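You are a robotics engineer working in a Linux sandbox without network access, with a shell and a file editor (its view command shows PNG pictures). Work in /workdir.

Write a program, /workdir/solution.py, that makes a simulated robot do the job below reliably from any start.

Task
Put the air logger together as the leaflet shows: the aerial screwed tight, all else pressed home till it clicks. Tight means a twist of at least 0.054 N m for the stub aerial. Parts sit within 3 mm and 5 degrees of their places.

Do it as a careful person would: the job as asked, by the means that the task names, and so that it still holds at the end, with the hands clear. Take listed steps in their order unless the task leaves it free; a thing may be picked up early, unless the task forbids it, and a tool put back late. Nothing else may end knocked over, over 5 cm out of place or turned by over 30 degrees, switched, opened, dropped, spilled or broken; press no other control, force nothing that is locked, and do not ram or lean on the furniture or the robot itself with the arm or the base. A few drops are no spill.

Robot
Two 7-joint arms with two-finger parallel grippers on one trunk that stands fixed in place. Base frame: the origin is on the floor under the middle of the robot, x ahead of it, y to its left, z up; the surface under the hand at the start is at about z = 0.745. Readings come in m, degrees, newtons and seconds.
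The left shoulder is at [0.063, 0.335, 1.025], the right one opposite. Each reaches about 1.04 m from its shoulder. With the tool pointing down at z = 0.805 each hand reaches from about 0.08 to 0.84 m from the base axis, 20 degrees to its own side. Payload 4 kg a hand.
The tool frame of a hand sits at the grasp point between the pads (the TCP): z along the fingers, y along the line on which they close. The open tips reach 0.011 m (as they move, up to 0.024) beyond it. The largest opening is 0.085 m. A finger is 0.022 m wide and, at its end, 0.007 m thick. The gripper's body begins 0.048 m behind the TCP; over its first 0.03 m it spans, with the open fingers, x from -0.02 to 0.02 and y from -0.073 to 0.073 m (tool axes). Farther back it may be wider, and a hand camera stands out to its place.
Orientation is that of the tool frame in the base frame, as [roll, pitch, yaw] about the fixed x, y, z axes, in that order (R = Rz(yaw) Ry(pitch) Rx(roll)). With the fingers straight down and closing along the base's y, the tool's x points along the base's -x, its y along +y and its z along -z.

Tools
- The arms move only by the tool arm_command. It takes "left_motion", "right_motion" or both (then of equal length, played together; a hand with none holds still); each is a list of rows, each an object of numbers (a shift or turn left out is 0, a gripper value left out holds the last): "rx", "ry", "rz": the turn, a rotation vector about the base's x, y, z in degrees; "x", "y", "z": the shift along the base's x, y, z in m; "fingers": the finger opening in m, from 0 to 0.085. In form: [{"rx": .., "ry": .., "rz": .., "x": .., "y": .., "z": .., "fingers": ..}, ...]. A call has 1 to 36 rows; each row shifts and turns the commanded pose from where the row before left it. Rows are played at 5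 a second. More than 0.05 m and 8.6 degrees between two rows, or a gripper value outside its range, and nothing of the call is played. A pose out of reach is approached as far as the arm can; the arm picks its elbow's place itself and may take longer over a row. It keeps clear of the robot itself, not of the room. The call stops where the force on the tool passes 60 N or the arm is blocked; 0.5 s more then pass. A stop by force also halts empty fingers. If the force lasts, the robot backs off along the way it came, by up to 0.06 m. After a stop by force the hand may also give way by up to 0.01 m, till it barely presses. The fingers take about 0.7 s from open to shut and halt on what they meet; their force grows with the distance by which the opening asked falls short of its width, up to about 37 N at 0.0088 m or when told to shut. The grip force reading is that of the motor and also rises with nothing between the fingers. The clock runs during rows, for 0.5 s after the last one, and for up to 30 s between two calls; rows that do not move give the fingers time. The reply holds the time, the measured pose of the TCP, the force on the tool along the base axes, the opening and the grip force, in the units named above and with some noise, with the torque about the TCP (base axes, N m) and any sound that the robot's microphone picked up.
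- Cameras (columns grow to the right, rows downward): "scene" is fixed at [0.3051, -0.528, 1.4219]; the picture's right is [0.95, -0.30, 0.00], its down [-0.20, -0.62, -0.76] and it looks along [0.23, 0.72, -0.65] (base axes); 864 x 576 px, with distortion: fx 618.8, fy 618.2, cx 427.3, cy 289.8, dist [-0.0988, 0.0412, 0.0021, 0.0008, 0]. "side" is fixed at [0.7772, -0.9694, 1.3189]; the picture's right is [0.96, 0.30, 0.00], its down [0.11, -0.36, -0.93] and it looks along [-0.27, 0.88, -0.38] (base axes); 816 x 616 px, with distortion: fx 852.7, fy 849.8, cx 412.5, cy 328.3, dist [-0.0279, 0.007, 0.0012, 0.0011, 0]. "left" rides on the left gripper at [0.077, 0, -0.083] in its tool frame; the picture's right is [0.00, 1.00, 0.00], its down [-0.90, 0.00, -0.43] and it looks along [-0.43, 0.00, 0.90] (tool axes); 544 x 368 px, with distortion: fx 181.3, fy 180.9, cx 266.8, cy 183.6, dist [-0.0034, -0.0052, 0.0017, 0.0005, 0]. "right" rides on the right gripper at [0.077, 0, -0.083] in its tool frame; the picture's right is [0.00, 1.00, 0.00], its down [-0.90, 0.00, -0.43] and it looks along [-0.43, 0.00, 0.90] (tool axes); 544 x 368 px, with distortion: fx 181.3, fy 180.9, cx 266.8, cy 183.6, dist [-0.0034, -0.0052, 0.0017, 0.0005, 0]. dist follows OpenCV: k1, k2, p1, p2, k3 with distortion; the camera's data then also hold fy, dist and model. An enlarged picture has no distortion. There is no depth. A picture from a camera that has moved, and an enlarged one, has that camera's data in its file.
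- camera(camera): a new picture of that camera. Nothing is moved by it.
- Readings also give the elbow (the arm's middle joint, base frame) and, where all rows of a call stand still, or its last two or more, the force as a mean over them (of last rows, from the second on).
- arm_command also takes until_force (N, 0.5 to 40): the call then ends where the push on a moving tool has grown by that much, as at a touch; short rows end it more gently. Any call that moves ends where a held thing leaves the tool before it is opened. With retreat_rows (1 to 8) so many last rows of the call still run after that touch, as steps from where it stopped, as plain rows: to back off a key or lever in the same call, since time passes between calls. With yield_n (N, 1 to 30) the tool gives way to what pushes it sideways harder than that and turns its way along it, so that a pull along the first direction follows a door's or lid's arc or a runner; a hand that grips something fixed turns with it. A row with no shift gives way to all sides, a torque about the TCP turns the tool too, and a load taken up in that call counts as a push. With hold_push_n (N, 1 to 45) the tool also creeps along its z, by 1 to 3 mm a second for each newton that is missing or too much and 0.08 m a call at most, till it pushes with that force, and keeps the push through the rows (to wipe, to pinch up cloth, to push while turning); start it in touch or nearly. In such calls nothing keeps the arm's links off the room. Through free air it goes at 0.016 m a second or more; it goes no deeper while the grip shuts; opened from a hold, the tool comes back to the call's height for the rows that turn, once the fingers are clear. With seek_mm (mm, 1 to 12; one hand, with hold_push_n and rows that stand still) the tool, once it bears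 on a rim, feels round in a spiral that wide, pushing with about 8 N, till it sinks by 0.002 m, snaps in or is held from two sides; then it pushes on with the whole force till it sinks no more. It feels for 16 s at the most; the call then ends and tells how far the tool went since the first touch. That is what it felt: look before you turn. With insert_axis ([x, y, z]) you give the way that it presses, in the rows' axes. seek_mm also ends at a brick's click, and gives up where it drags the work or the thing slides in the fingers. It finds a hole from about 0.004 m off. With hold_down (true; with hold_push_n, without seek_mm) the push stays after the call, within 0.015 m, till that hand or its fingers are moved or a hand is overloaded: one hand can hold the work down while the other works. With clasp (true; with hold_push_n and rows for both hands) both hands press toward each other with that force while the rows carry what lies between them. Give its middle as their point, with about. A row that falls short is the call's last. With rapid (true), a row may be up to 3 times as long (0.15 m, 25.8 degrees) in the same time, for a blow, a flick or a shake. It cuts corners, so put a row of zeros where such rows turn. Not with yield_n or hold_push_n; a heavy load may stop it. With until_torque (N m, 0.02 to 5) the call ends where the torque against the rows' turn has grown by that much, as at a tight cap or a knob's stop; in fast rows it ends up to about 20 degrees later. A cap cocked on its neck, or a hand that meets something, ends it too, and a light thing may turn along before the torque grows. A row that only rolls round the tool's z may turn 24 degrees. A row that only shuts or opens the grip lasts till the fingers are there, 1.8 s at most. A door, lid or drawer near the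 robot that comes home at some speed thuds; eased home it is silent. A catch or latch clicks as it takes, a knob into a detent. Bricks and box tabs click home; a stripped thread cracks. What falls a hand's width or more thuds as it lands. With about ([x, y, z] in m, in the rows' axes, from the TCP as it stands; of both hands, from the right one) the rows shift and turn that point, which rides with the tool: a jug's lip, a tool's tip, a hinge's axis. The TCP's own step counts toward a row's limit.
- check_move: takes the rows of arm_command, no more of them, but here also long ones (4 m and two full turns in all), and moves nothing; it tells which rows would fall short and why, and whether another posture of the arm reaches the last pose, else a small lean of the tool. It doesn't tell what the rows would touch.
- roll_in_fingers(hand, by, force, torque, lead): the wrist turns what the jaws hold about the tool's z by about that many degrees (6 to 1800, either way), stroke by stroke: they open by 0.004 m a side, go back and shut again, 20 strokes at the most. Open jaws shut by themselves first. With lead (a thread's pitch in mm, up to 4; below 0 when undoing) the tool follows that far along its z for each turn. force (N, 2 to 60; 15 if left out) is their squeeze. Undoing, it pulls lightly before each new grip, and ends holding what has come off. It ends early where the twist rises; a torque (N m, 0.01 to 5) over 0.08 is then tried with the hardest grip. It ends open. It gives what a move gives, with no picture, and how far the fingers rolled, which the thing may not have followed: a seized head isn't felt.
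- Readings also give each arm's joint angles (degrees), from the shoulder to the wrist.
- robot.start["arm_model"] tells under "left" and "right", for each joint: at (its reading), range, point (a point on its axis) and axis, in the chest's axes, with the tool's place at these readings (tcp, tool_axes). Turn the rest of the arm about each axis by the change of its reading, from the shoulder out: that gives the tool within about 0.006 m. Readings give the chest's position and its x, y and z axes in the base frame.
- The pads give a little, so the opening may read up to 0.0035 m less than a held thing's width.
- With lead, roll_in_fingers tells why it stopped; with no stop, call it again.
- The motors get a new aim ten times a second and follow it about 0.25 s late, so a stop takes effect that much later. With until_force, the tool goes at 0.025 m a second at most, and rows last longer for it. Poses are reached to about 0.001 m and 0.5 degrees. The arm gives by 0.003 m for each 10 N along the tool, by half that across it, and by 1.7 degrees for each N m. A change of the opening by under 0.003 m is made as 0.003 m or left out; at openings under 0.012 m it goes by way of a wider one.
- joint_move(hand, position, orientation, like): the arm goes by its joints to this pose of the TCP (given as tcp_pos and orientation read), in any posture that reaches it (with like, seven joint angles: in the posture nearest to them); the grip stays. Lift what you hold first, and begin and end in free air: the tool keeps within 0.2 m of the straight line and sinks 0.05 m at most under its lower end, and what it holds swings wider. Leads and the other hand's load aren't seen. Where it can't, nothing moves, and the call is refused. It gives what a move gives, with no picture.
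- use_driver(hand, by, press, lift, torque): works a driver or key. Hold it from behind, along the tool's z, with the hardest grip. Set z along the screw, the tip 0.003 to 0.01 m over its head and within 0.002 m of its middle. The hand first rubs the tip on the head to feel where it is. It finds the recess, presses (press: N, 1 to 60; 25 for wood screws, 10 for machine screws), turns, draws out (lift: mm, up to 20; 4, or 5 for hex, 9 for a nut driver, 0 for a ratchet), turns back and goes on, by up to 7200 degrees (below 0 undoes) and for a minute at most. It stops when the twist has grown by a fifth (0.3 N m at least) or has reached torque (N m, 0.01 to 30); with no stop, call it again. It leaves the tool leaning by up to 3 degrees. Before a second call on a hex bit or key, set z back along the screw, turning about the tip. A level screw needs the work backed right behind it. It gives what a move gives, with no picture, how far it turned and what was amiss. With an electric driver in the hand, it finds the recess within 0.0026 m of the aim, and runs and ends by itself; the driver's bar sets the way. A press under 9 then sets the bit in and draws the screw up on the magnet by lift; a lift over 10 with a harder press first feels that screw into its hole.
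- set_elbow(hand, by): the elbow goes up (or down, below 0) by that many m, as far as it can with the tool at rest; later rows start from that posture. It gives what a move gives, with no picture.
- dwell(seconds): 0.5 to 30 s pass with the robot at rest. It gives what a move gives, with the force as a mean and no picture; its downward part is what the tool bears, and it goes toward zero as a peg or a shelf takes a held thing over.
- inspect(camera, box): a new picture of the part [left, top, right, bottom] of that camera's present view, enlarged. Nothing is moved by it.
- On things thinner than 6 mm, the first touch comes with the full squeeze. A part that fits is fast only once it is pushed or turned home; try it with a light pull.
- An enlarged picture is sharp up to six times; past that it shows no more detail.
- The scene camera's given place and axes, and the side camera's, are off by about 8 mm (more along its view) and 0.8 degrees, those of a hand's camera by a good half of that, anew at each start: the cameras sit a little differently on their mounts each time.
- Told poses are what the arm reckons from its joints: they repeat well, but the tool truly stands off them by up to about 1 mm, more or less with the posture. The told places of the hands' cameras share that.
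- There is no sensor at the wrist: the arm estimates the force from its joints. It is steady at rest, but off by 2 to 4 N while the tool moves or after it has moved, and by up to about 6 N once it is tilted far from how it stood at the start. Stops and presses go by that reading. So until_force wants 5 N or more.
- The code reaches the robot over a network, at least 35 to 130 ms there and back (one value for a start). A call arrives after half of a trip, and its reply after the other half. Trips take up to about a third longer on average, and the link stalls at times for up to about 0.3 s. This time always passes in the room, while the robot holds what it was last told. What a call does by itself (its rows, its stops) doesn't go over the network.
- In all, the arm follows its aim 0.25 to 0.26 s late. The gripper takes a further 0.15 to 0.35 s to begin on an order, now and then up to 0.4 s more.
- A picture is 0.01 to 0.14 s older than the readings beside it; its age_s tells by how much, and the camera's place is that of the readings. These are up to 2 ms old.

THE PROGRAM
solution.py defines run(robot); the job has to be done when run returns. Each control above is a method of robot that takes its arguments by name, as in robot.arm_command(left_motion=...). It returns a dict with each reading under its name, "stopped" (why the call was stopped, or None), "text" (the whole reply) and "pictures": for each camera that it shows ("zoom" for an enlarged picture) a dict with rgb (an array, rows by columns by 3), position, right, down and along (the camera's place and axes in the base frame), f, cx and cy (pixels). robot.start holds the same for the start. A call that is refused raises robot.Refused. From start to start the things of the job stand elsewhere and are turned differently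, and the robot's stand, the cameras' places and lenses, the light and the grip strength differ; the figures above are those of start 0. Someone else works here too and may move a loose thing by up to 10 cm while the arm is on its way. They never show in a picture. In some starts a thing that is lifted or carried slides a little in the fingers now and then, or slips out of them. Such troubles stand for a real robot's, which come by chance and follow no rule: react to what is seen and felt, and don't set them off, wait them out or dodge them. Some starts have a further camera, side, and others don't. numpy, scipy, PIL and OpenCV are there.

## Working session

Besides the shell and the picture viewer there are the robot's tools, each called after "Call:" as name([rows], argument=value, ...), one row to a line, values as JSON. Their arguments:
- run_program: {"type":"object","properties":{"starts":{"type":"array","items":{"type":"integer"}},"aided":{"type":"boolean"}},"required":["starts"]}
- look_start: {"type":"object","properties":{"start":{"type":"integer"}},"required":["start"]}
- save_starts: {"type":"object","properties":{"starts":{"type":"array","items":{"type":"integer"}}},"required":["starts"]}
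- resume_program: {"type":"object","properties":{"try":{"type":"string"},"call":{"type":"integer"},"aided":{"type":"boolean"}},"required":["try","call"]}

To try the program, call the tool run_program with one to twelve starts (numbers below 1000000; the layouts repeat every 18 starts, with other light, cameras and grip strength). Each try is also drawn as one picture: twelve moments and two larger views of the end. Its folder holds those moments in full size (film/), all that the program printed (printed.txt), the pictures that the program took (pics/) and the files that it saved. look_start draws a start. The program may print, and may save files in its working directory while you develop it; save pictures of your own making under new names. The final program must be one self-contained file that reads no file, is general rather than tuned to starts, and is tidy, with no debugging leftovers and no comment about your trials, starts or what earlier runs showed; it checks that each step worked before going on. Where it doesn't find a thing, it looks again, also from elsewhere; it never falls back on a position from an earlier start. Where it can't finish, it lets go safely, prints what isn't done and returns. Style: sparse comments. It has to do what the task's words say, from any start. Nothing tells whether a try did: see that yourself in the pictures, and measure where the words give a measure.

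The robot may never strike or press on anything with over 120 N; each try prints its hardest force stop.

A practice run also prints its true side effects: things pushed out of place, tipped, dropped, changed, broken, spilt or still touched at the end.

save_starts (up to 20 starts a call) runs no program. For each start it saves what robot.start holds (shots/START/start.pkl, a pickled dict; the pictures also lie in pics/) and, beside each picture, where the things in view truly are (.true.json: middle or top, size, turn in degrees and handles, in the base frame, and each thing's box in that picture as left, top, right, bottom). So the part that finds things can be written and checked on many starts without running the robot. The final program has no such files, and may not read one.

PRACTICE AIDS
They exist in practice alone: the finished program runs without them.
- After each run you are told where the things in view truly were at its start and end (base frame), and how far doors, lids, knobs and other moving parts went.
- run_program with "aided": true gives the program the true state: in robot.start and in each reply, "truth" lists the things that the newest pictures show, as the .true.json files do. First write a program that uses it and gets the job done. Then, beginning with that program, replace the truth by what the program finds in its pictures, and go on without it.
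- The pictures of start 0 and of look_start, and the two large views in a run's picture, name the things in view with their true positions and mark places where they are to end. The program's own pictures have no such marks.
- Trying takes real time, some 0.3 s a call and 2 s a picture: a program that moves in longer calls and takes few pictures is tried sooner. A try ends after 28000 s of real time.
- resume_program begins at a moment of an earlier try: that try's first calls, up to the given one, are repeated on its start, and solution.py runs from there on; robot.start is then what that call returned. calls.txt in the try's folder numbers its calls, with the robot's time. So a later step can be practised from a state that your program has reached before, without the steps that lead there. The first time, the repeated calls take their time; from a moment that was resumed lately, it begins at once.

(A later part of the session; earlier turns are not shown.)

```bash
cd /workdir && cat src/f_bench.py && cat src/e_find.py
```

```text
# ---------------------------------------------------------------- knowing where things are

HOVER = TABLE + 150
LOOKOUTS = [(380, 250), (570, 250), (570, 0), (380, 0)]
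SURE, LIKELY, FAINT = 0.68, 0.55, 0.42
FALL = 45.0
ROUGH = (FREE, FREE, 2.0, 0.3, 0.3, 5.0)


def around(shape, T, margin):
    low, high = shape.low - [margin, margin, 0], shape.high + [margin, margin, 0]
    return apply(T, block(*zip(low, high)))


class Bench:
    """The arms, and what their cameras have shown of the things on the bench."""

    def __init__(self, robot):
        self.arms = [Arm(robot, "left"), Arm(robot, "right")]
        self.arm, self.room = None, Room()
        self.spots, self.fitted, self.ground = {}, (), []
        self.fallen = {}

    def shape(self, part):
        return logger(self.fitted) if part is BASE else part.shape

    def things(self, but=None):
        return [(self.shape(part), T) for part, T in self.spots.items() if part is not but]

    def note(self, part, T):
        self.spots[part] = T
        points = apply(T, self.shape(part).points)
        self.ground.append(T[:2, 3])
        self.room.far = max(self.room.far, points[:, 0].max() + 30)
        self.room.side = max(self.room.side, abs(points[:, 1]).max() + 45)

    def forget(self, *parts):
        for part in parts:
            T = self.spots.pop(part, None)
            if part is AERIAL and T is not None and T[2, 3] > TABLE + 4:
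                self.spots.pop(HOLDER, None)

    def use(self, arm):
        """Parks the other arm."""
        if arm is not self.arm:
            for other in self.arms:
                if other is not arm:
                    self.rise(other)
                    other.travel(pointing((240, 390 * other.side, 1060), 0), self.room)
            self.arm = arm

    def rise(self, arm, height=HOVER):
        lift = height - arm.tool[2, 3]
        if lift > 5:
            arm.go(arm.drawn_in(pose(z=lift) @ arm.aim), step=35, rest=0)

    def look(self, part, T, margin, others=()):
        """A picture of a thing, with all else that may hide it."""
        arm, points = self.arm, around(self.shape(part), T, margin)
        if arm.tool[2, 3] < TABLE + 100:
            local = apply(inverse(arm.tool), points)
            local[:, 0] = np.maximum(local[:, 0], min(-30, local[:, 0].max() - 135))
            points = apply(arm.tool, local)
        return arm.look(points, [*self.things(but=part), *arm.burden(), *others])

    def survey(self):
        """Finds all things whose place is not known."""
        for part, xy in self.fallen.items():
            if part in self.missing() and xy is not None:
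                self.examine(part, xy)
                self.fallen[part] = None
        for again, (yaw, shift) in enumerate(((0, 0), (-25, -45), (25, 35))):
            if not self.missing():
                return
            self.rise(self.arm)
            lookouts = [pointing((x + shift, y - shift / 2, TABLE + 295), yaw) for x, y in LOOKOUTS]
            charts = []
            for lookout in lookouts:
                self.arm.travel(lookout, self.room)
                charts.append(Chart(self.arm.look(None, self.arm.burden())))
            for part in self.missing():
                if part is AERIAL and HOLDER not in self.spots:
                    self.discover(HOLDER, charts, lookouts)
                if part not in self.spots and part not in self.fallen:
                    self.discover(part, charts, lookouts)
                if BASE in self.spots:
                    self.calibrate()
            for part in self.missing():
                if BASE in self.spots and (again or part in self.fallen):
                    spots = [xy for xy, _, _ in candidates(part.shape, [part], charts, self.things(BASE), 2)]
                    spots += [apply(self.spots[BASE], (x, 0, 0))[:2] for x in (-50, 50) if again == 1]
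                    any(self.examine(part, xy) for xy in spots)
        if self.missing():
            raise Trouble("not found: " + ", ".join(part.name for part in self.missing()))

    def missing(self):
        return [part for part in (BASE, COVER, AERIAL, BATTERY, DUST, CAP, DISPLAY, KNOB, GAS)
                if part not in (*self.spots, *self.fitted, self.arm.held)]

    def examine(self, part, xy):
        """Looks from three sides for a part that may have fallen near a spot."""
        arm, shape, views = self.arm, part.shape, []
        self.rise(arm)
        space = apply(pose(*xy, TABLE + 20), circle(FALL + shape.radius) @ np.eye(2, 3))
        for yaw in heading(xy - arm.shoulder[:2]) + np.array([-115, 0, 115]):
            arm.travel(pointing((*xy, HOVER + 15), yaw) @ pose(x=35), self.room, play=3)
            views.append(arm.look(space))
        near = any(other.distance(apply(inverse(T), [[*xy, TABLE + 3]])) < FALL + shape.radius
                   for other, T in self.things())
        fit = match_fallen(part, views, xy, FALL, range(0, 48, 7) if near else (0,))
        trace("examine", part.name, xy, round(fit.score, 2), twist(fit.T), "tilt %.0f" % tilt(fit.T), dev_true(part, fit.T))
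        if fit.score < LIKELY + 0.05:
            return False
        T = fit.T
        if not part.period:
            T = T @ pose(rz=heading(T[2]))
        if tilt(T) < 6 and T[2, 3] < TABLE + (8 if part is AERIAL else 2):
            T = refine(shape, views, resting(T, 6 * (T[2, 3] > TABLE + 3))).T
        elif apply(T, shape.points)[:, 2].min() < TABLE + 1.5:
            T = grounded(shape, T)
        self.note(part, T)
        return True

    def discover(self, part, charts, lookouts):
        shape, colours = self.shape(part), [part]
        if part is BASE:
            colours = [COVER] if COVER in self.fitted else [BASE, *self.fitted]
        spots = candidates(shape, colours, charts, self.things(), 4)
        if part is HOLDER:
            shape = PERCHED
        yaws = turns(shape, part.period)
        if part.period == 360:
            yaws = turns(shape, 360, within=12)
            yaws = np.r_[yaws, yaws + 180]
        for xy, yaw, _ in spots:
            guess = pose(*xy, TABLE, rz=yaw)
            for lookout in sorted(lookouts, key=lambda T: self.remoteness(T, xy))[:2]:
                self.arm.travel(lookout, self.room)
                view = self.arm.look(around(shape, guess, 28), self.things() + self.arm.burden())
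                fit = match(shape, view, guess, yaws, 25, RESTING if self.arm.calibrated else ROUGH)
                trace("discover", part.name, xy, round(fit.score, 2), twist(fit.T))
                if fit.score > SURE:
                    self.note(part, fit.T)
                    if part is HOLDER:
                        self.note(AERIAL, fit.T @ pose(z=6))
                    return
                if fit.score < 0.45:
                    break

    def recheck(self, part, radius, others=()):
        """Measures a thing again from where the hand is; forgets it if it has gone."""
        T, shape = self.spots[part], self.shape(part)
        view = self.look(part, T, radius + 4, others)
        fit = refine(shape, [view], T)
        if fit.score < SURE + 0.1 or norm((fit.T - T)[:3, 3]) > 2:
            yaws = turns(shape, part.period if tilt(T) < 20 else 360, 12)
            other = match(shape, view, T, yaws, radius, RESTING)
            fit = max(fit, other, key=lambda fit: fit.score)
        trace("recheck", part.name, round(fit.score, 2), twist(fit.T), twist(inverse(T) @ fit.T)[[0, 1, 5]], dev_true(part, fit.T))
        if fit.score < (FAINT if norm((fit.T - T)[:3, 3]) < 1.5 else LIKELY):
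            self.forget(part)
            raise Trouble(f"the {part.name} is not where it was")
        self.note(part, fit.T)
        return fit.T

    def remoteness(self, lookout, xy):
        here = self.arm.at(lookout)
        return norm(xy - lookout[:2, 3]) - 70 * here

    def calibrate(self):
        """Finds how the camera sits on the hand, from views of the base from four sides."""
        arm, shape = self.arm, self.shape(BASE)
        for _ in range(0 if arm.calibrated else 3):
            middle = self.spots[BASE][:3, 3]
            outward, seen = heading(middle - arm.shoulder), []
            self.rise(arm)
            for yaw, height in ((-120, 215), (-40, 145), (40, 215), (120, 145)):
                arm.travel(pointing((*middle[:2], TABLE + height), outward + yaw), self.room, play=3)
                view = self.look(BASE, self.spots[BASE], 22)
                fit = match(shape, view, self.spots[BASE], [-2, 0, 2], 18, ROUGH)
                fit = refine(shape, [view], fit.T, (FREE, FREE, 8, 1.5, 1.5, 5))
                trace("calib view", round(fit.score, 2), twist(fit.T))
                if fit.score > LIKELY:
                    seen.append((view.camera, fit))
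            if len(seen) < 4:
                continue
            correction, T, misfit = hand_eye(seen, shape.middle)
            trace("calib", twist(correction), twist(T), misfit)
            if misfit < 1.0:
                arm.correction, arm.calibrated = arm.correction @ correction, True
                self.note(BASE, resting(T))
                return
        if not arm.calibrated:
            self.forget(BASE)
            raise Trouble("the hand's camera could not be calibrated")


def hand_eye(seen, middle):
    """The camera's correction and the thing's pose that agree best with all the views."""
    centre = pose(*middle)
    start = resting(seen[0][1].T)
    slack = np.diag(np.square([0.3, 0.3, 0.4, 0.06, 0.06, 0.1]))
    weights = [np.linalg.inv(np.linalg.cholesky(fit.spread + slack)) for _, fit in seen]

    def gaps(x):
        T = start @ pose(*x[6:]) @ centre
        shown = [camera @ pose(*x[:6]) @ inverse(camera) @ fit.T @ centre for camera, fit in seen]
        return [np.r_[S[:3, 3] - T[:3, 3], twist(S @ inverse(T))[3:]] for S in shown]

    def errors(x):
        priors = x / [6, 6, 6, 0.6, 0.6, 0.6, FREE, FREE, 0.1, 0.05, 0.05, FREE]
        return np.concatenate([priors, *(w @ gap for w, gap in zip(weights, gaps(x)))])

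    x = least_squares(errors, np.zeros(12)).x
    return pose(*x[:6]), start @ pose(*x[6:]), max(norm(gap[:2]) for gap in gaps(x))
# ---------------------------------------------------------------- finding things on the bench

CELL = 2.0
GRID = level(np.mgrid[120:880:CELL, -340:600:CELL].reshape(2, -1).T, TABLE + 12).reshape(380, -1, 3)


class Chart:
    """A whole picture laid flat on the bench, its colours taken relative to the bench's."""

    def __init__(self, view):
        pixels, local = view.project(GRID)
        rgb = view.sample(view.rgb, pixels)
        coarse = GRID[::4, ::4]
        hidden = view.blocked(coarse.reshape(-1, 3), 3).reshape(coarse.shape[:2]).astype(np.uint8)
        hidden = cv2.resize(hidden, GRID.shape[1::-1], interpolation=cv2.INTER_NEAREST)
        self.seen = view.within(pixels) & (local[..., 2] > 0) & (hidden == 0)
        bench = cv2.medianBlur(rgb.astype(np.uint8), 75)
        red, green, blue = np.log((rgb + 10) / (bench + 10.0)).transpose(2, 0, 1)
        self.light = (red + green + blue) / 3
        a, b = (red - blue) / 2 ** 0.5, (2 * green - red - blue) / 6 ** 0.5
        self.hue, self.vivid = np.degrees(np.arctan2(b, a)), np.hypot(a, b)

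    def coloured(self, hue, spread, full):
        return np.minimum(self.vivid / full, 1) * np.exp(-(wrap(self.hue - hue) / spread) ** 2)

    def plain(self, full):
        return np.clip(self.light / full - 2 * self.vivid, 0, 1)

    def likeness(self, part):
        if part is GAS:
            blurred = cv2.GaussianBlur(self.light, (0, 0), 4)
            speckled = np.minimum(abs(self.light - blurred) / 0.15, 1)
            return 0.3 * speckled * (self.vivid < 0.3) + self.coloured(-14, 16, 0.2)
        if part in (COVER, HOLDER):
            return self.plain(0.3)
        if part in (KNOB, AERIAL):
            return self.plain(-0.7)
        return self.coloured(*{BASE: (122, 25, 0.25), BATTERY: (22, 14, 0.9), DUST: (180, 14, 0.5),
                               DISPLAY: (-36, 18, 0.3), CAP: (151, 14, 0.45)}[part])


def stencil(length, width, yaw):
    """Mean inside a footprint, less the mean of a band round it."""
    half = int((length / 2 + 22) / CELL)
    x, y = (np.mgrid[-half:half + 1, -half:half + 1].T @ turn([0, 0, yaw])[:2, :2]).T * CELL
    outside = np.maximum(abs(x) - length / 2, abs(y) - width / 2)
    inner, band = outside < 0, (outside > 6) & (outside < 18)
    return (inner / inner.sum() - 1.5 * band / band.sum()).astype(np.float32)


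def candidates(shape, colours, charts, taken, count):
    """Spots and turns where the colours of these parts show in several charts, the best first."""
    length, width = sorted((shape.high - shape.low)[:2], reverse=True)
    yaws = np.arange(0, 180, 10) if length > 2 * width else [0]
    maps = [(np.max([chart.likeness(part) for part in colours], axis=0) * chart.seen)
            .astype(np.float32) for chart in charts]
    seen = np.array([chart.seen for chart in charts])
    scores = []
    for yaw in yaws:
        kernel = stencil(length, width, yaw)
        logs = np.log(np.maximum([cv2.filter2D(m, -1, kernel) for m in maps], 0) + 0.02)
        scores.append(np.exp((logs * seen).sum(axis=0) / np.maximum(seen.sum(axis=0), 1)) - 0.02)
    best = np.max(scores, axis=0) * np.minimum(seen.sum(axis=0) / 2, 1) ** 3
    for other, T in taken:
        local = apply(inverse(T), GRID)
        best[((local > other.low - 6) & (local < other.high + 6))[..., :2].all(axis=2)] = 0
    found = []
    for _ in range(count):
        cell = np.unravel_index(np.argmax(best), best.shape)
        if best[cell] < 0.02:
            break
        found.append((GRID[cell][:2], yaws[np.argmax([score[cell] for score in scores])], best[cell]))
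        best[np.linalg.norm(GRID - GRID[cell], axis=2) < max(width * 0.7, 20)] = 0
    return found


def match(shape, view, guess, yaws, radius, sigma):
    """The best fit within a radius of a guess, turned by one of these angles."""
    trials = [spun(guess, shape.middle, (0, 0, yaw)) for yaw in yaws]
    fits = [refine(shape, [view], found.T, sigma) for found in search(shape, [view], trials, radius, 1.5)]
    return max(fits, key=lambda fit: fit.score)


def turns(shape, period, within=180):
    """Trial turns, finer for larger things."""
    step = min(10.0, 200 / shape.radius)
    half = min(period / 2, within)
    return np.arange(-half, half + 0.1, step) if period else [0.0]


def stances(part):
    """The ways in which a part can lie, each with the turn after which it looks the same."""
    ways = [(pose(), part.period)]
    if part is not COVER:
        ways.append((pose(ry=90), 360))
    if part not in (COVER, AERIAL):
        ways.append((pose(ry=180), part.period))
    if part.period == 180:
        ways.append((pose(rx=90), 360))
    return ways


def match_fallen(part, views, xy, radius, heights):
    """The best fit for a part that may lie any way up, also on other things."""
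    shape, fits = part.shape, []
    step = 2.0 if shape.radius < 20 else 3.0
    lean = min(15.0, 600 / shape.radius)
    wobbles = [lean * np.array([x, y, z / 2]) for x in range(-2, 3) for y in range(-2, 3) for z in (-1, 0, 1)]
    for stance, period in stances(part):
        trials = [grounded(shape, pose(*xy, rz=yaw) @ stance @ pose(*-shape.middle))
                  for yaw in turns(shape, period)[::2]]
        for rough in search(shape, views, trials, radius, step, heights, keep=3):
            leaning = [spun(rough.T, shape.middle, wobble) for wobble in wobbles]
            near = search(shape, views, leaning, 1.5 * step, step, (-5, 0, 5), keep=3)
            fits += [refine(shape, views, found.T, LOOSE, reaches=(4, 3, 1.5, 0.7, 0.4))
                     for found in [rough] + near]
    fits = [fit for fit in fits if apply(fit.T, shape.points)[:, 2].min() > TABLE - 3]
    trace("fallen", *[(round(f.score, 2), round(tilt(f.T))) for f in sorted(fits, key=lambda fit: -fit.score)[:8]])
    return max(fits, key=lambda fit: fit.score - tilt(fit.T) / 4000, default=Fit(pose(), 0.0))
```

```bash
cd /workdir && cat src/b_models.py && cat src/c_fit.py
```

```text
# ---------------------------------------------------------------- the kit

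@dataclass(eq=False)
class Part:
    name: str
    shape: Shape
    period: float           # the turn after which it looks the same; 0 if round
    seat: tuple = None      # where its foot ends up on the base
    width: float = 0.0      # between the fingers
    tips: float = 0.0       # height of the fingertips over its foot
    entry: float = 0.0      # height over the seat at which it can first touch
    inside: float = 0.0     # height over the seat below which it has surely entered
    rim: np.ndarray = None  # outside of its socket


def socket(outside, inside, chamfer, x):
    pads = [Line(oblong(1.56, 5.2, x + 3 * k), BOARD, GOLD) for k in (-1.5, -0.5, 0.5, 1.5)]
    return [Line(outside, RIM, ON_BOARD, BOARD), Line(inside, BOARD, IN_RIM, RIM - chamfer), *pads]


def box_socket(length, width, x):
    return socket(oblong(length + 4.6, width + 4.6, x), oblong(length + 0.4, width + 0.4, x), 0.5, x)


BOARD, SEAT, RIM = 7.0, 7.6, 10.5
BASE = Part("base", Shape(
    Solid(prism(oblong(180, 58, 0, 4), 0, 5)), Line(oblong(164, 50, 0, 3), BOARD, GREEN),
    *box_socket(26, 42, -55), *box_socket(36, 36, -18), *box_socket(32, 26, 22),
    *socket(circle(11, 53), circle(8.75, 53), 0, 53),
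    Solid(lathe([(2.8, BOARD), (2.8, 39.1), (1.8, 40.1)], -78), ANY),
    Solid(lathe([(3, BOARD), (3, 44), (2, 45)], 72), ANY),
    Solid(prism(oblong(11.8, 11.8, 72), BOARD, 14.3), ANY)), 360)
BATTERY = Part("battery", Shape(Solid(rounded_box(26, 41.9, 16.85, 2), YELLOW)),
               180, (-55, 0, SEAT), 42, 7, 3, 2.4, oblong(30.6, 46.6, -55))
DUST = Part("dust sensor", Shape(
    Solid(rounded_box(35.85, 35.85, 16.1, 0.9), BLUE), Line(circle(11), 16.1, ORANGE)),
    90, (-18, 0, SEAT), 36, 7, 3, 2.4, oblong(40.6, 40.6, -18))
DISPLAY = Part("display", Shape(
    Solid(rounded_box(32, 26, 21.3, 0.9), RED), Solid(prism(oblong(30, 23.9), 21.3, 23.2), ANY)),
    180, (22, 0, SEAT), 26, 8, 3, 2.4, oblong(36.6, 30.6, 22))
GAS = Part("gas sensor", Shape(
    Solid(lathe([(7.9, 0), (8.5, 0.6), (8.5, 6)]), ORANGE), Line(circle(8.2), 6, BLUE),
    Solid(lathe([(8.2, 6), (8.2, 13.5), (6.5, 18.1)]), ANY),
    Line(circle(6.5), 18.1, ANY), Line(circle(5.5), 18.1, ANY)),
    0, (53, 0, SEAT), 16.4, 7, 3, 2.4, circle(11, 53))
COVER = Part("cover", Shape(
    Solid(prism(oblong(180.1, 58.1, 0, 4.1), 0, 28), LIGHT),
    Line(circle(3.85, -78), 28, DARK), Line(circle(10.25, -18), 28, DARK),
    Line(circle(4, 72), 28, DARK), Line(oblong(27.8, 21.7, 22, 1.2), 28, DARK),
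    *[Line(oblong(1.5, 19.3, 51 + 4 * k, 0.6), 28, DARK) for k in (-1.5, -0.5, 0.5, 1.5)]),
    360, (0, 0, 6), 58, 8, 40, 4.5)
CAP = Part("inlet cap", Shape(
    Solid(lathe([(13.45, 6), (13.45, 14.7), (12, 16.1)]), TEAL), Line(circle(12), 16.1, ANY),
    Solid(lathe([(9, 0), (10, 1), (10, 6)]), TEAL)), 0, (-18, 0, 28.4), 27, 7.5, 6, 4)
KNOB = Part("menu knob", Shape(Solid(lathe([(9.95, 0), (9.95, 14.3), (9.4, 15.5)]), DARK)),
            0, (72, 0, 35), 19.6, 4, 11, 6)
AERIAL = Part("aerial", Shape(
    Solid(lathe([(6.9, 0), (6.9, 12)]), ANY),
    Solid(lathe([(6.2, 12), (6.2, 30.5), (4, 75.5), (2.5, 77.8)]), DARK)),
    0, (-78, 0, 35), 12.4, 14, 6, 4.6)
HOLDER = Part("aerial holder", Shape(
    Solid(prism(oblong(50, 50), 0, 4)), Line(oblong(49.4, 49.4, 0, 1), 4.7, LIGHT),
    Solid(prism(circle(2.5), 4, 14))), 90)
PERCHED = Shape(*HOLDER.shape.pieces, *AERIAL.shape.moved((0, 0, 6)))

MODULES = [BATTERY, DUST, DISPLAY, GAS]
STEPS = MODULES + [COVER, CAP, KNOB, AERIAL]


@lru_cache(None)
def logger(fitted):
    """The base with these parts on it."""
    pieces = list(BASE.shape.pieces)
    for part in fitted:
        pieces += part.shape.moved(part.seat)
        if part.rim is not None:
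            pieces.append(Solid(prism(part.rim, BOARD, RIM)))
    return Shape(*pieces)


# ---------------------------------------------------------------- the hand, in its tool frame

def fingertip(opening):
    """How far the tips reach beyond the TCP; the fingers swing on parallel links."""
    return math.sqrt(57.15 ** 2 - (opening / 2 - 5.5) ** 2) - 32.85


def block(x, y, z):
    return np.array([(a, b, c) for a in x for b in y for c in z], float)


PALM = [Solid(block((-38, 38), (-38, 38), (-62, -140))),
        Solid(block((-66, -30), (-24, 24), (-62, -115))),
        Solid(block((40, 102), (-24, 24), (-92, -190))),
        Solid(np.vstack([block([88], (-24, 24), [-60]), block((58, 102), (-24, 24), [-80])]))]


@lru_cache(None)
def hand_shape(opening, palm=True):
    tip, inner = fingertip(opening), opening / 2
    pad = np.vstack([block((-11, 11), (inner, inner + 7.5), [tip]),
                     block((-11, 11), (inner, inner + 8.5), [tip - 38])])
    finger = np.vstack([block((-9, 9), (inner + 7, inner + 10), [tip - 8]),
                        block((-13.5, 13.5), (inner + 7, inner + 16), [tip - 28]),
                        block((-13.5, 13.5), (inner + 2, inner + 31), [tip - 48])])
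    links = np.vstack([block((-19.5, 19.5), (inner + 1, inner + 24), [tip - 38]),
                       block((-19.5, 19.5), (inner - 2, inner + 31), [tip - 52]),
                       block((-19.5, 19.5), (8, 64 + opening / 10), (-62, -92))])
    sides = [Solid(p * [1, side, 1]) for p in (pad, finger, links) for side in (1, -1)]
    return Shape(*sides, *(PALM if palm else PALM[:2]))


def pointing(position, yaw, lean=0.0):
    """Fingers down, the camera standing out toward `yaw`; a lean lifts the camera."""
    T = pose(*position, rz=yaw) @ pose(ry=-lean)
    return T @ np.diag([1.0, -1.0, -1.0, 1.0])




# ---------------------------------------------------------------- fitting shapes to pictures

class View:
    """An enlarged picture, its camera's pose and the things that block it."""

    def __init__(self, picture, camera, blockers=()):
        self.rgb = cv2.GaussianBlur(picture["rgb"].astype(np.float32), (0, 0), 0.9)
        self.f, self.centre = picture["f"], np.array([picture["cx"], picture["cy"]])
        self.size = np.array(self.rgb.shape[1::-1])
        self.camera, self.blockers = camera, list(blockers)
        grain = np.median(abs(self.rgb[:, 2:] - self.rgb[:, :-2])) / 2
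        self.floor = 0.6 + 3.0 * grain

    def project(self, points):
        local = apply(inverse(self.camera), points)
        depth = np.maximum(local[..., 2:], 1e-3)
        return local[..., :2] / depth * self.f + self.centre, local

    def within(self, pixels, margin=0):
        return ((pixels >= margin) & (pixels <= self.size - 1 - margin)).all(axis=-1)

    def sample(self, image, pixels):
        pixels = np.clip(pixels, -1e4, 1e4).astype(np.float32)
        return cv2.remap(image, pixels[..., 0], pixels[..., 1], cv2.INTER_LINEAR,
                         borderMode=cv2.BORDER_REPLICATE)

    def scale(self, point):
        """Millimetres per pixel at a point."""
        return max(self.project(point)[1][2], 30.0) / self.f

    def blocked(self, points, margin=1.0):
        hidden = np.zeros(len(points), bool)
        for shape, T in self.blockers:
            back = inverse(T)
            hidden |= shape.hides(apply(back, points), apply(back, self.camera[:3, 3]), margin)
        return hidden

    def outline(self, shape, T, spacing=5.0):
        """Visible edge points in the room, their inward picture normals, tints and pieces."""
        step = spacing * self.scale(apply(T, shape.middle))
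        points, along, tints, piece = shape.outline(apply(inverse(T), self.camera[:3, 3]), step)
        points, along = apply(T, points), along @ T[:3, :3].T
        pixels = self.project(points)[0]
        tangent = self.project(points + 0.1 * along)[0] - pixels
        normals = tangent[:, ::-1] * [1, -1] / (np.linalg.norm(tangent, axis=1)[:, None] + 1e-9)
        keep = self.within(pixels, 3)
        keep[keep] = ~self.blocked(points[keep])
        return points[keep], normals[keep], tints[keep], piece[keep]

    def edges(self, pixels, normals, tints, reach):
        """Offsets and strengths of the edge peaks along each normal."""
        steps = np.arange(-reach - 2, reach + 3)
        colour = self.sample(self.rgb, pixels[:, None] + steps[:, None] * normals[:, None])
        change = (colour[:, 2:] - colour[:, :-2]) / 2
        signal = np.where(tints.any(axis=1)[:, None], np.einsum("nsc,nc->ns", change, tints),
                          np.linalg.norm(change, axis=2) / 1.7)
        before, here, after = signal[:, :-2], signal[:, 1:-1], signal[:, 2:]
        peak = (here > before) & (here >= after) & (here > self.floor)
        shift = (after - before) / (2 * np.maximum(2 * here - before - after, 1e-6))
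        return steps[2:-2] + np.where(peak, shift, 0.0), np.where(peak, here, 0.0)


@dataclass
class Fit:
    T: np.ndarray
    score: float
    spread: np.ndarray = None


FREE = 1e3
RESTING = (FREE, FREE, 0.005, 0.005, 0.005, 5.0)
LOOSE = (FREE, FREE, FREE, 8.0, 8.0, 8.0)


def refine(shape, views, T, sigma=RESTING, frame=None, reaches=(3.0, 1.5, 0.7, 0.4)):
    """Moves a shape onto its edges. `sigma` is how far it may go in `frame`, per axis."""
    if frame is None:
        frame = pose(*apply(T, shape.middle))
    rest, prior = inverse(frame) @ T, np.diag(1 / np.square(sigma))
    shift, score = np.zeros(6), 0.0
    for reach in reaches:
        moved, pivot = frame @ pose(*shift) @ rest, frame @ pose(*shift[:3])
        seen = [edge_rows(shape, view, moved, pivot, reach) for view in views]
        seen = [rows for rows in seen if rows is not None]
        if not seen:
            return Fit(T, 0.0)
        step = np.zeros(6)
        for narrowing in (1.0, 0.7, 0.5, 0.35, 0.25):
            normal, pull, hits = prior.copy(), -prior @ shift, []
            for slopes, offsets, strengths, span, floor, scale in seen:
                width = max(span * narrowing, 0.8)
                gaps = offsets - (slopes @ step)[:, None]
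                best = np.argmax(np.sqrt(strengths) / (1 + (gaps / width) ** 2), axis=1)
                pick = np.arange(len(best)), best
                weight = strengths[pick] / (strengths[pick] + 3 * floor)
                weight /= (1 + (gaps[pick] / width) ** 2) ** 2
                weight *= 250 / max(len(best), 40)
                normal += slopes.T @ (slopes * weight[:, None])
                pull += slopes.T @ (weight * offsets[pick])
                near = abs(gaps) < max(1.2, 0.2 / scale)
                hits.append((near & (strengths > 1.5 * floor)).any(axis=1))
            step = np.linalg.solve(normal + 1e-3 * np.eye(6), pull)
        shift += step
        hits = np.concatenate(hits)
        score = hits.sum() / max(len(hits), 25)
    return Fit(frame @ pose(*shift) @ rest, float(score), np.linalg.inv(normal))


def edge_rows(shape, view, T, frame, reach):
    points, normals, tints, _ = view.outline(shape, T)
    if len(points) < 6:
        return None
    pixels, local = view.project(points)
    scale = view.scale(points.mean(axis=0))
    span = int(np.clip(reach / scale, 2, 40))
    offsets, strengths = view.edges(pixels, normals, tints, span)
    slope = np.c_[normals, -(normals * local[:, :2]).sum(axis=1) / local[:, 2]]
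    slope = slope * view.f / local[:, 2:] @ view.camera[:3, :3].T @ frame[:3, :3]
    lever = np.radians(apply(inverse(frame), points))
    return np.c_[slope, np.cross(lever, slope)], offsets, strengths, span, view.floor, scale


class Sweep:
    """A picture's blurred edges, against which a shape is tried in many places at once."""

    def __init__(self, view, point, step):
        cell = step / view.scale(point)
        self.view, self.shrink, self.fields = view, min(1.0, 1.5 / cell), {}
        small = cv2.resize(view.rgb, None, fx=self.shrink, fy=self.shrink, interpolation=cv2.INTER_AREA)
        small = cv2.GaussianBlur(small, (0, 0), max(0.6 * cell * self.shrink, 0.5))
        self.dy, self.dx = np.gradient(small, axis=(0, 1))

    def scores(self, shape, T, shifts):
        view, total = self.view, np.zeros(len(shifts))
        length = 2 * np.pi * shape.radius / view.scale(apply(T, shape.middle))
        points, normals, tints, _ = view.outline(shape, T, max(3.0, length / 70))
        if len(points) < 12:
            return total
        pixels = view.project(points[:, None] + shifts)[0]
        inside, pixels = view.within(pixels), (pixels + 0.5) * self.shrink - 0.5
        for tint in set(map(tuple, tints)):
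            if tint not in self.fields:
                self.fields[tint] = edge_field(self.dx, self.dy, np.array(tint), 1.5 + view.floor)
            rows = (tints == tint).all(axis=1)
            nx, ny = normals[rows].T
            want = np.c_[nx, ny] if any(tint) else np.c_[nx * nx - ny * ny, 2 * nx * ny]
            agree = np.einsum("nsc,nc->ns", view.sample(self.fields[tint], pixels[rows]), want)
            total += (np.maximum(agree, 0) ** 2 * inside[rows]).sum(axis=0)
        return total / len(points)


def search(shape, views, poses, radius, step, heights=(0.0,), keep=4):
    """Slides each trial pose over the bench and returns the best matching ones."""
    sweeps = [Sweep(view, apply(poses[0], shape.middle), step) for view in views]
    ticks = np.arange(-int(radius / step), int(radius / step) + 1) * step
    shifts = np.array([(x, y, z) for x in ticks for y in ticks for z in heights
                       if math.hypot(x, y) <= radius])
    found = []
    for T in poses:
        total = np.mean([sweep.scores(shape, T, shifts) for sweep in sweeps], axis=0)
        for _ in range(math.ceil(keep / len(poses))):
            best = int(np.argmax(total))
            found.append(Fit(pose(*shifts[best]) @ T, total[best]))
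            total[np.linalg.norm(shifts - shifts[best], axis=1) < 2.5 * step] = 0
    return sorted(found, key=lambda fit: -fit.score)[:keep]


def edge_field(dx, dy, tint, floor):
    """Edge directions, of unit length where the edge is strong; doubled angles if untinted."""
    if tint.any():
        field = np.dstack([dx @ tint, dy @ tint])
        return (field / np.hypot(np.linalg.norm(field, axis=2), floor)[..., None]).astype(np.float32)
    field = np.dstack([(dx * dx - dy * dy).mean(axis=2), (2 * dx * dy).mean(axis=2)])
    return (field / ((dx * dx + dy * dy).mean(axis=2) + floor ** 2)[..., None]).astype(np.float32)
```

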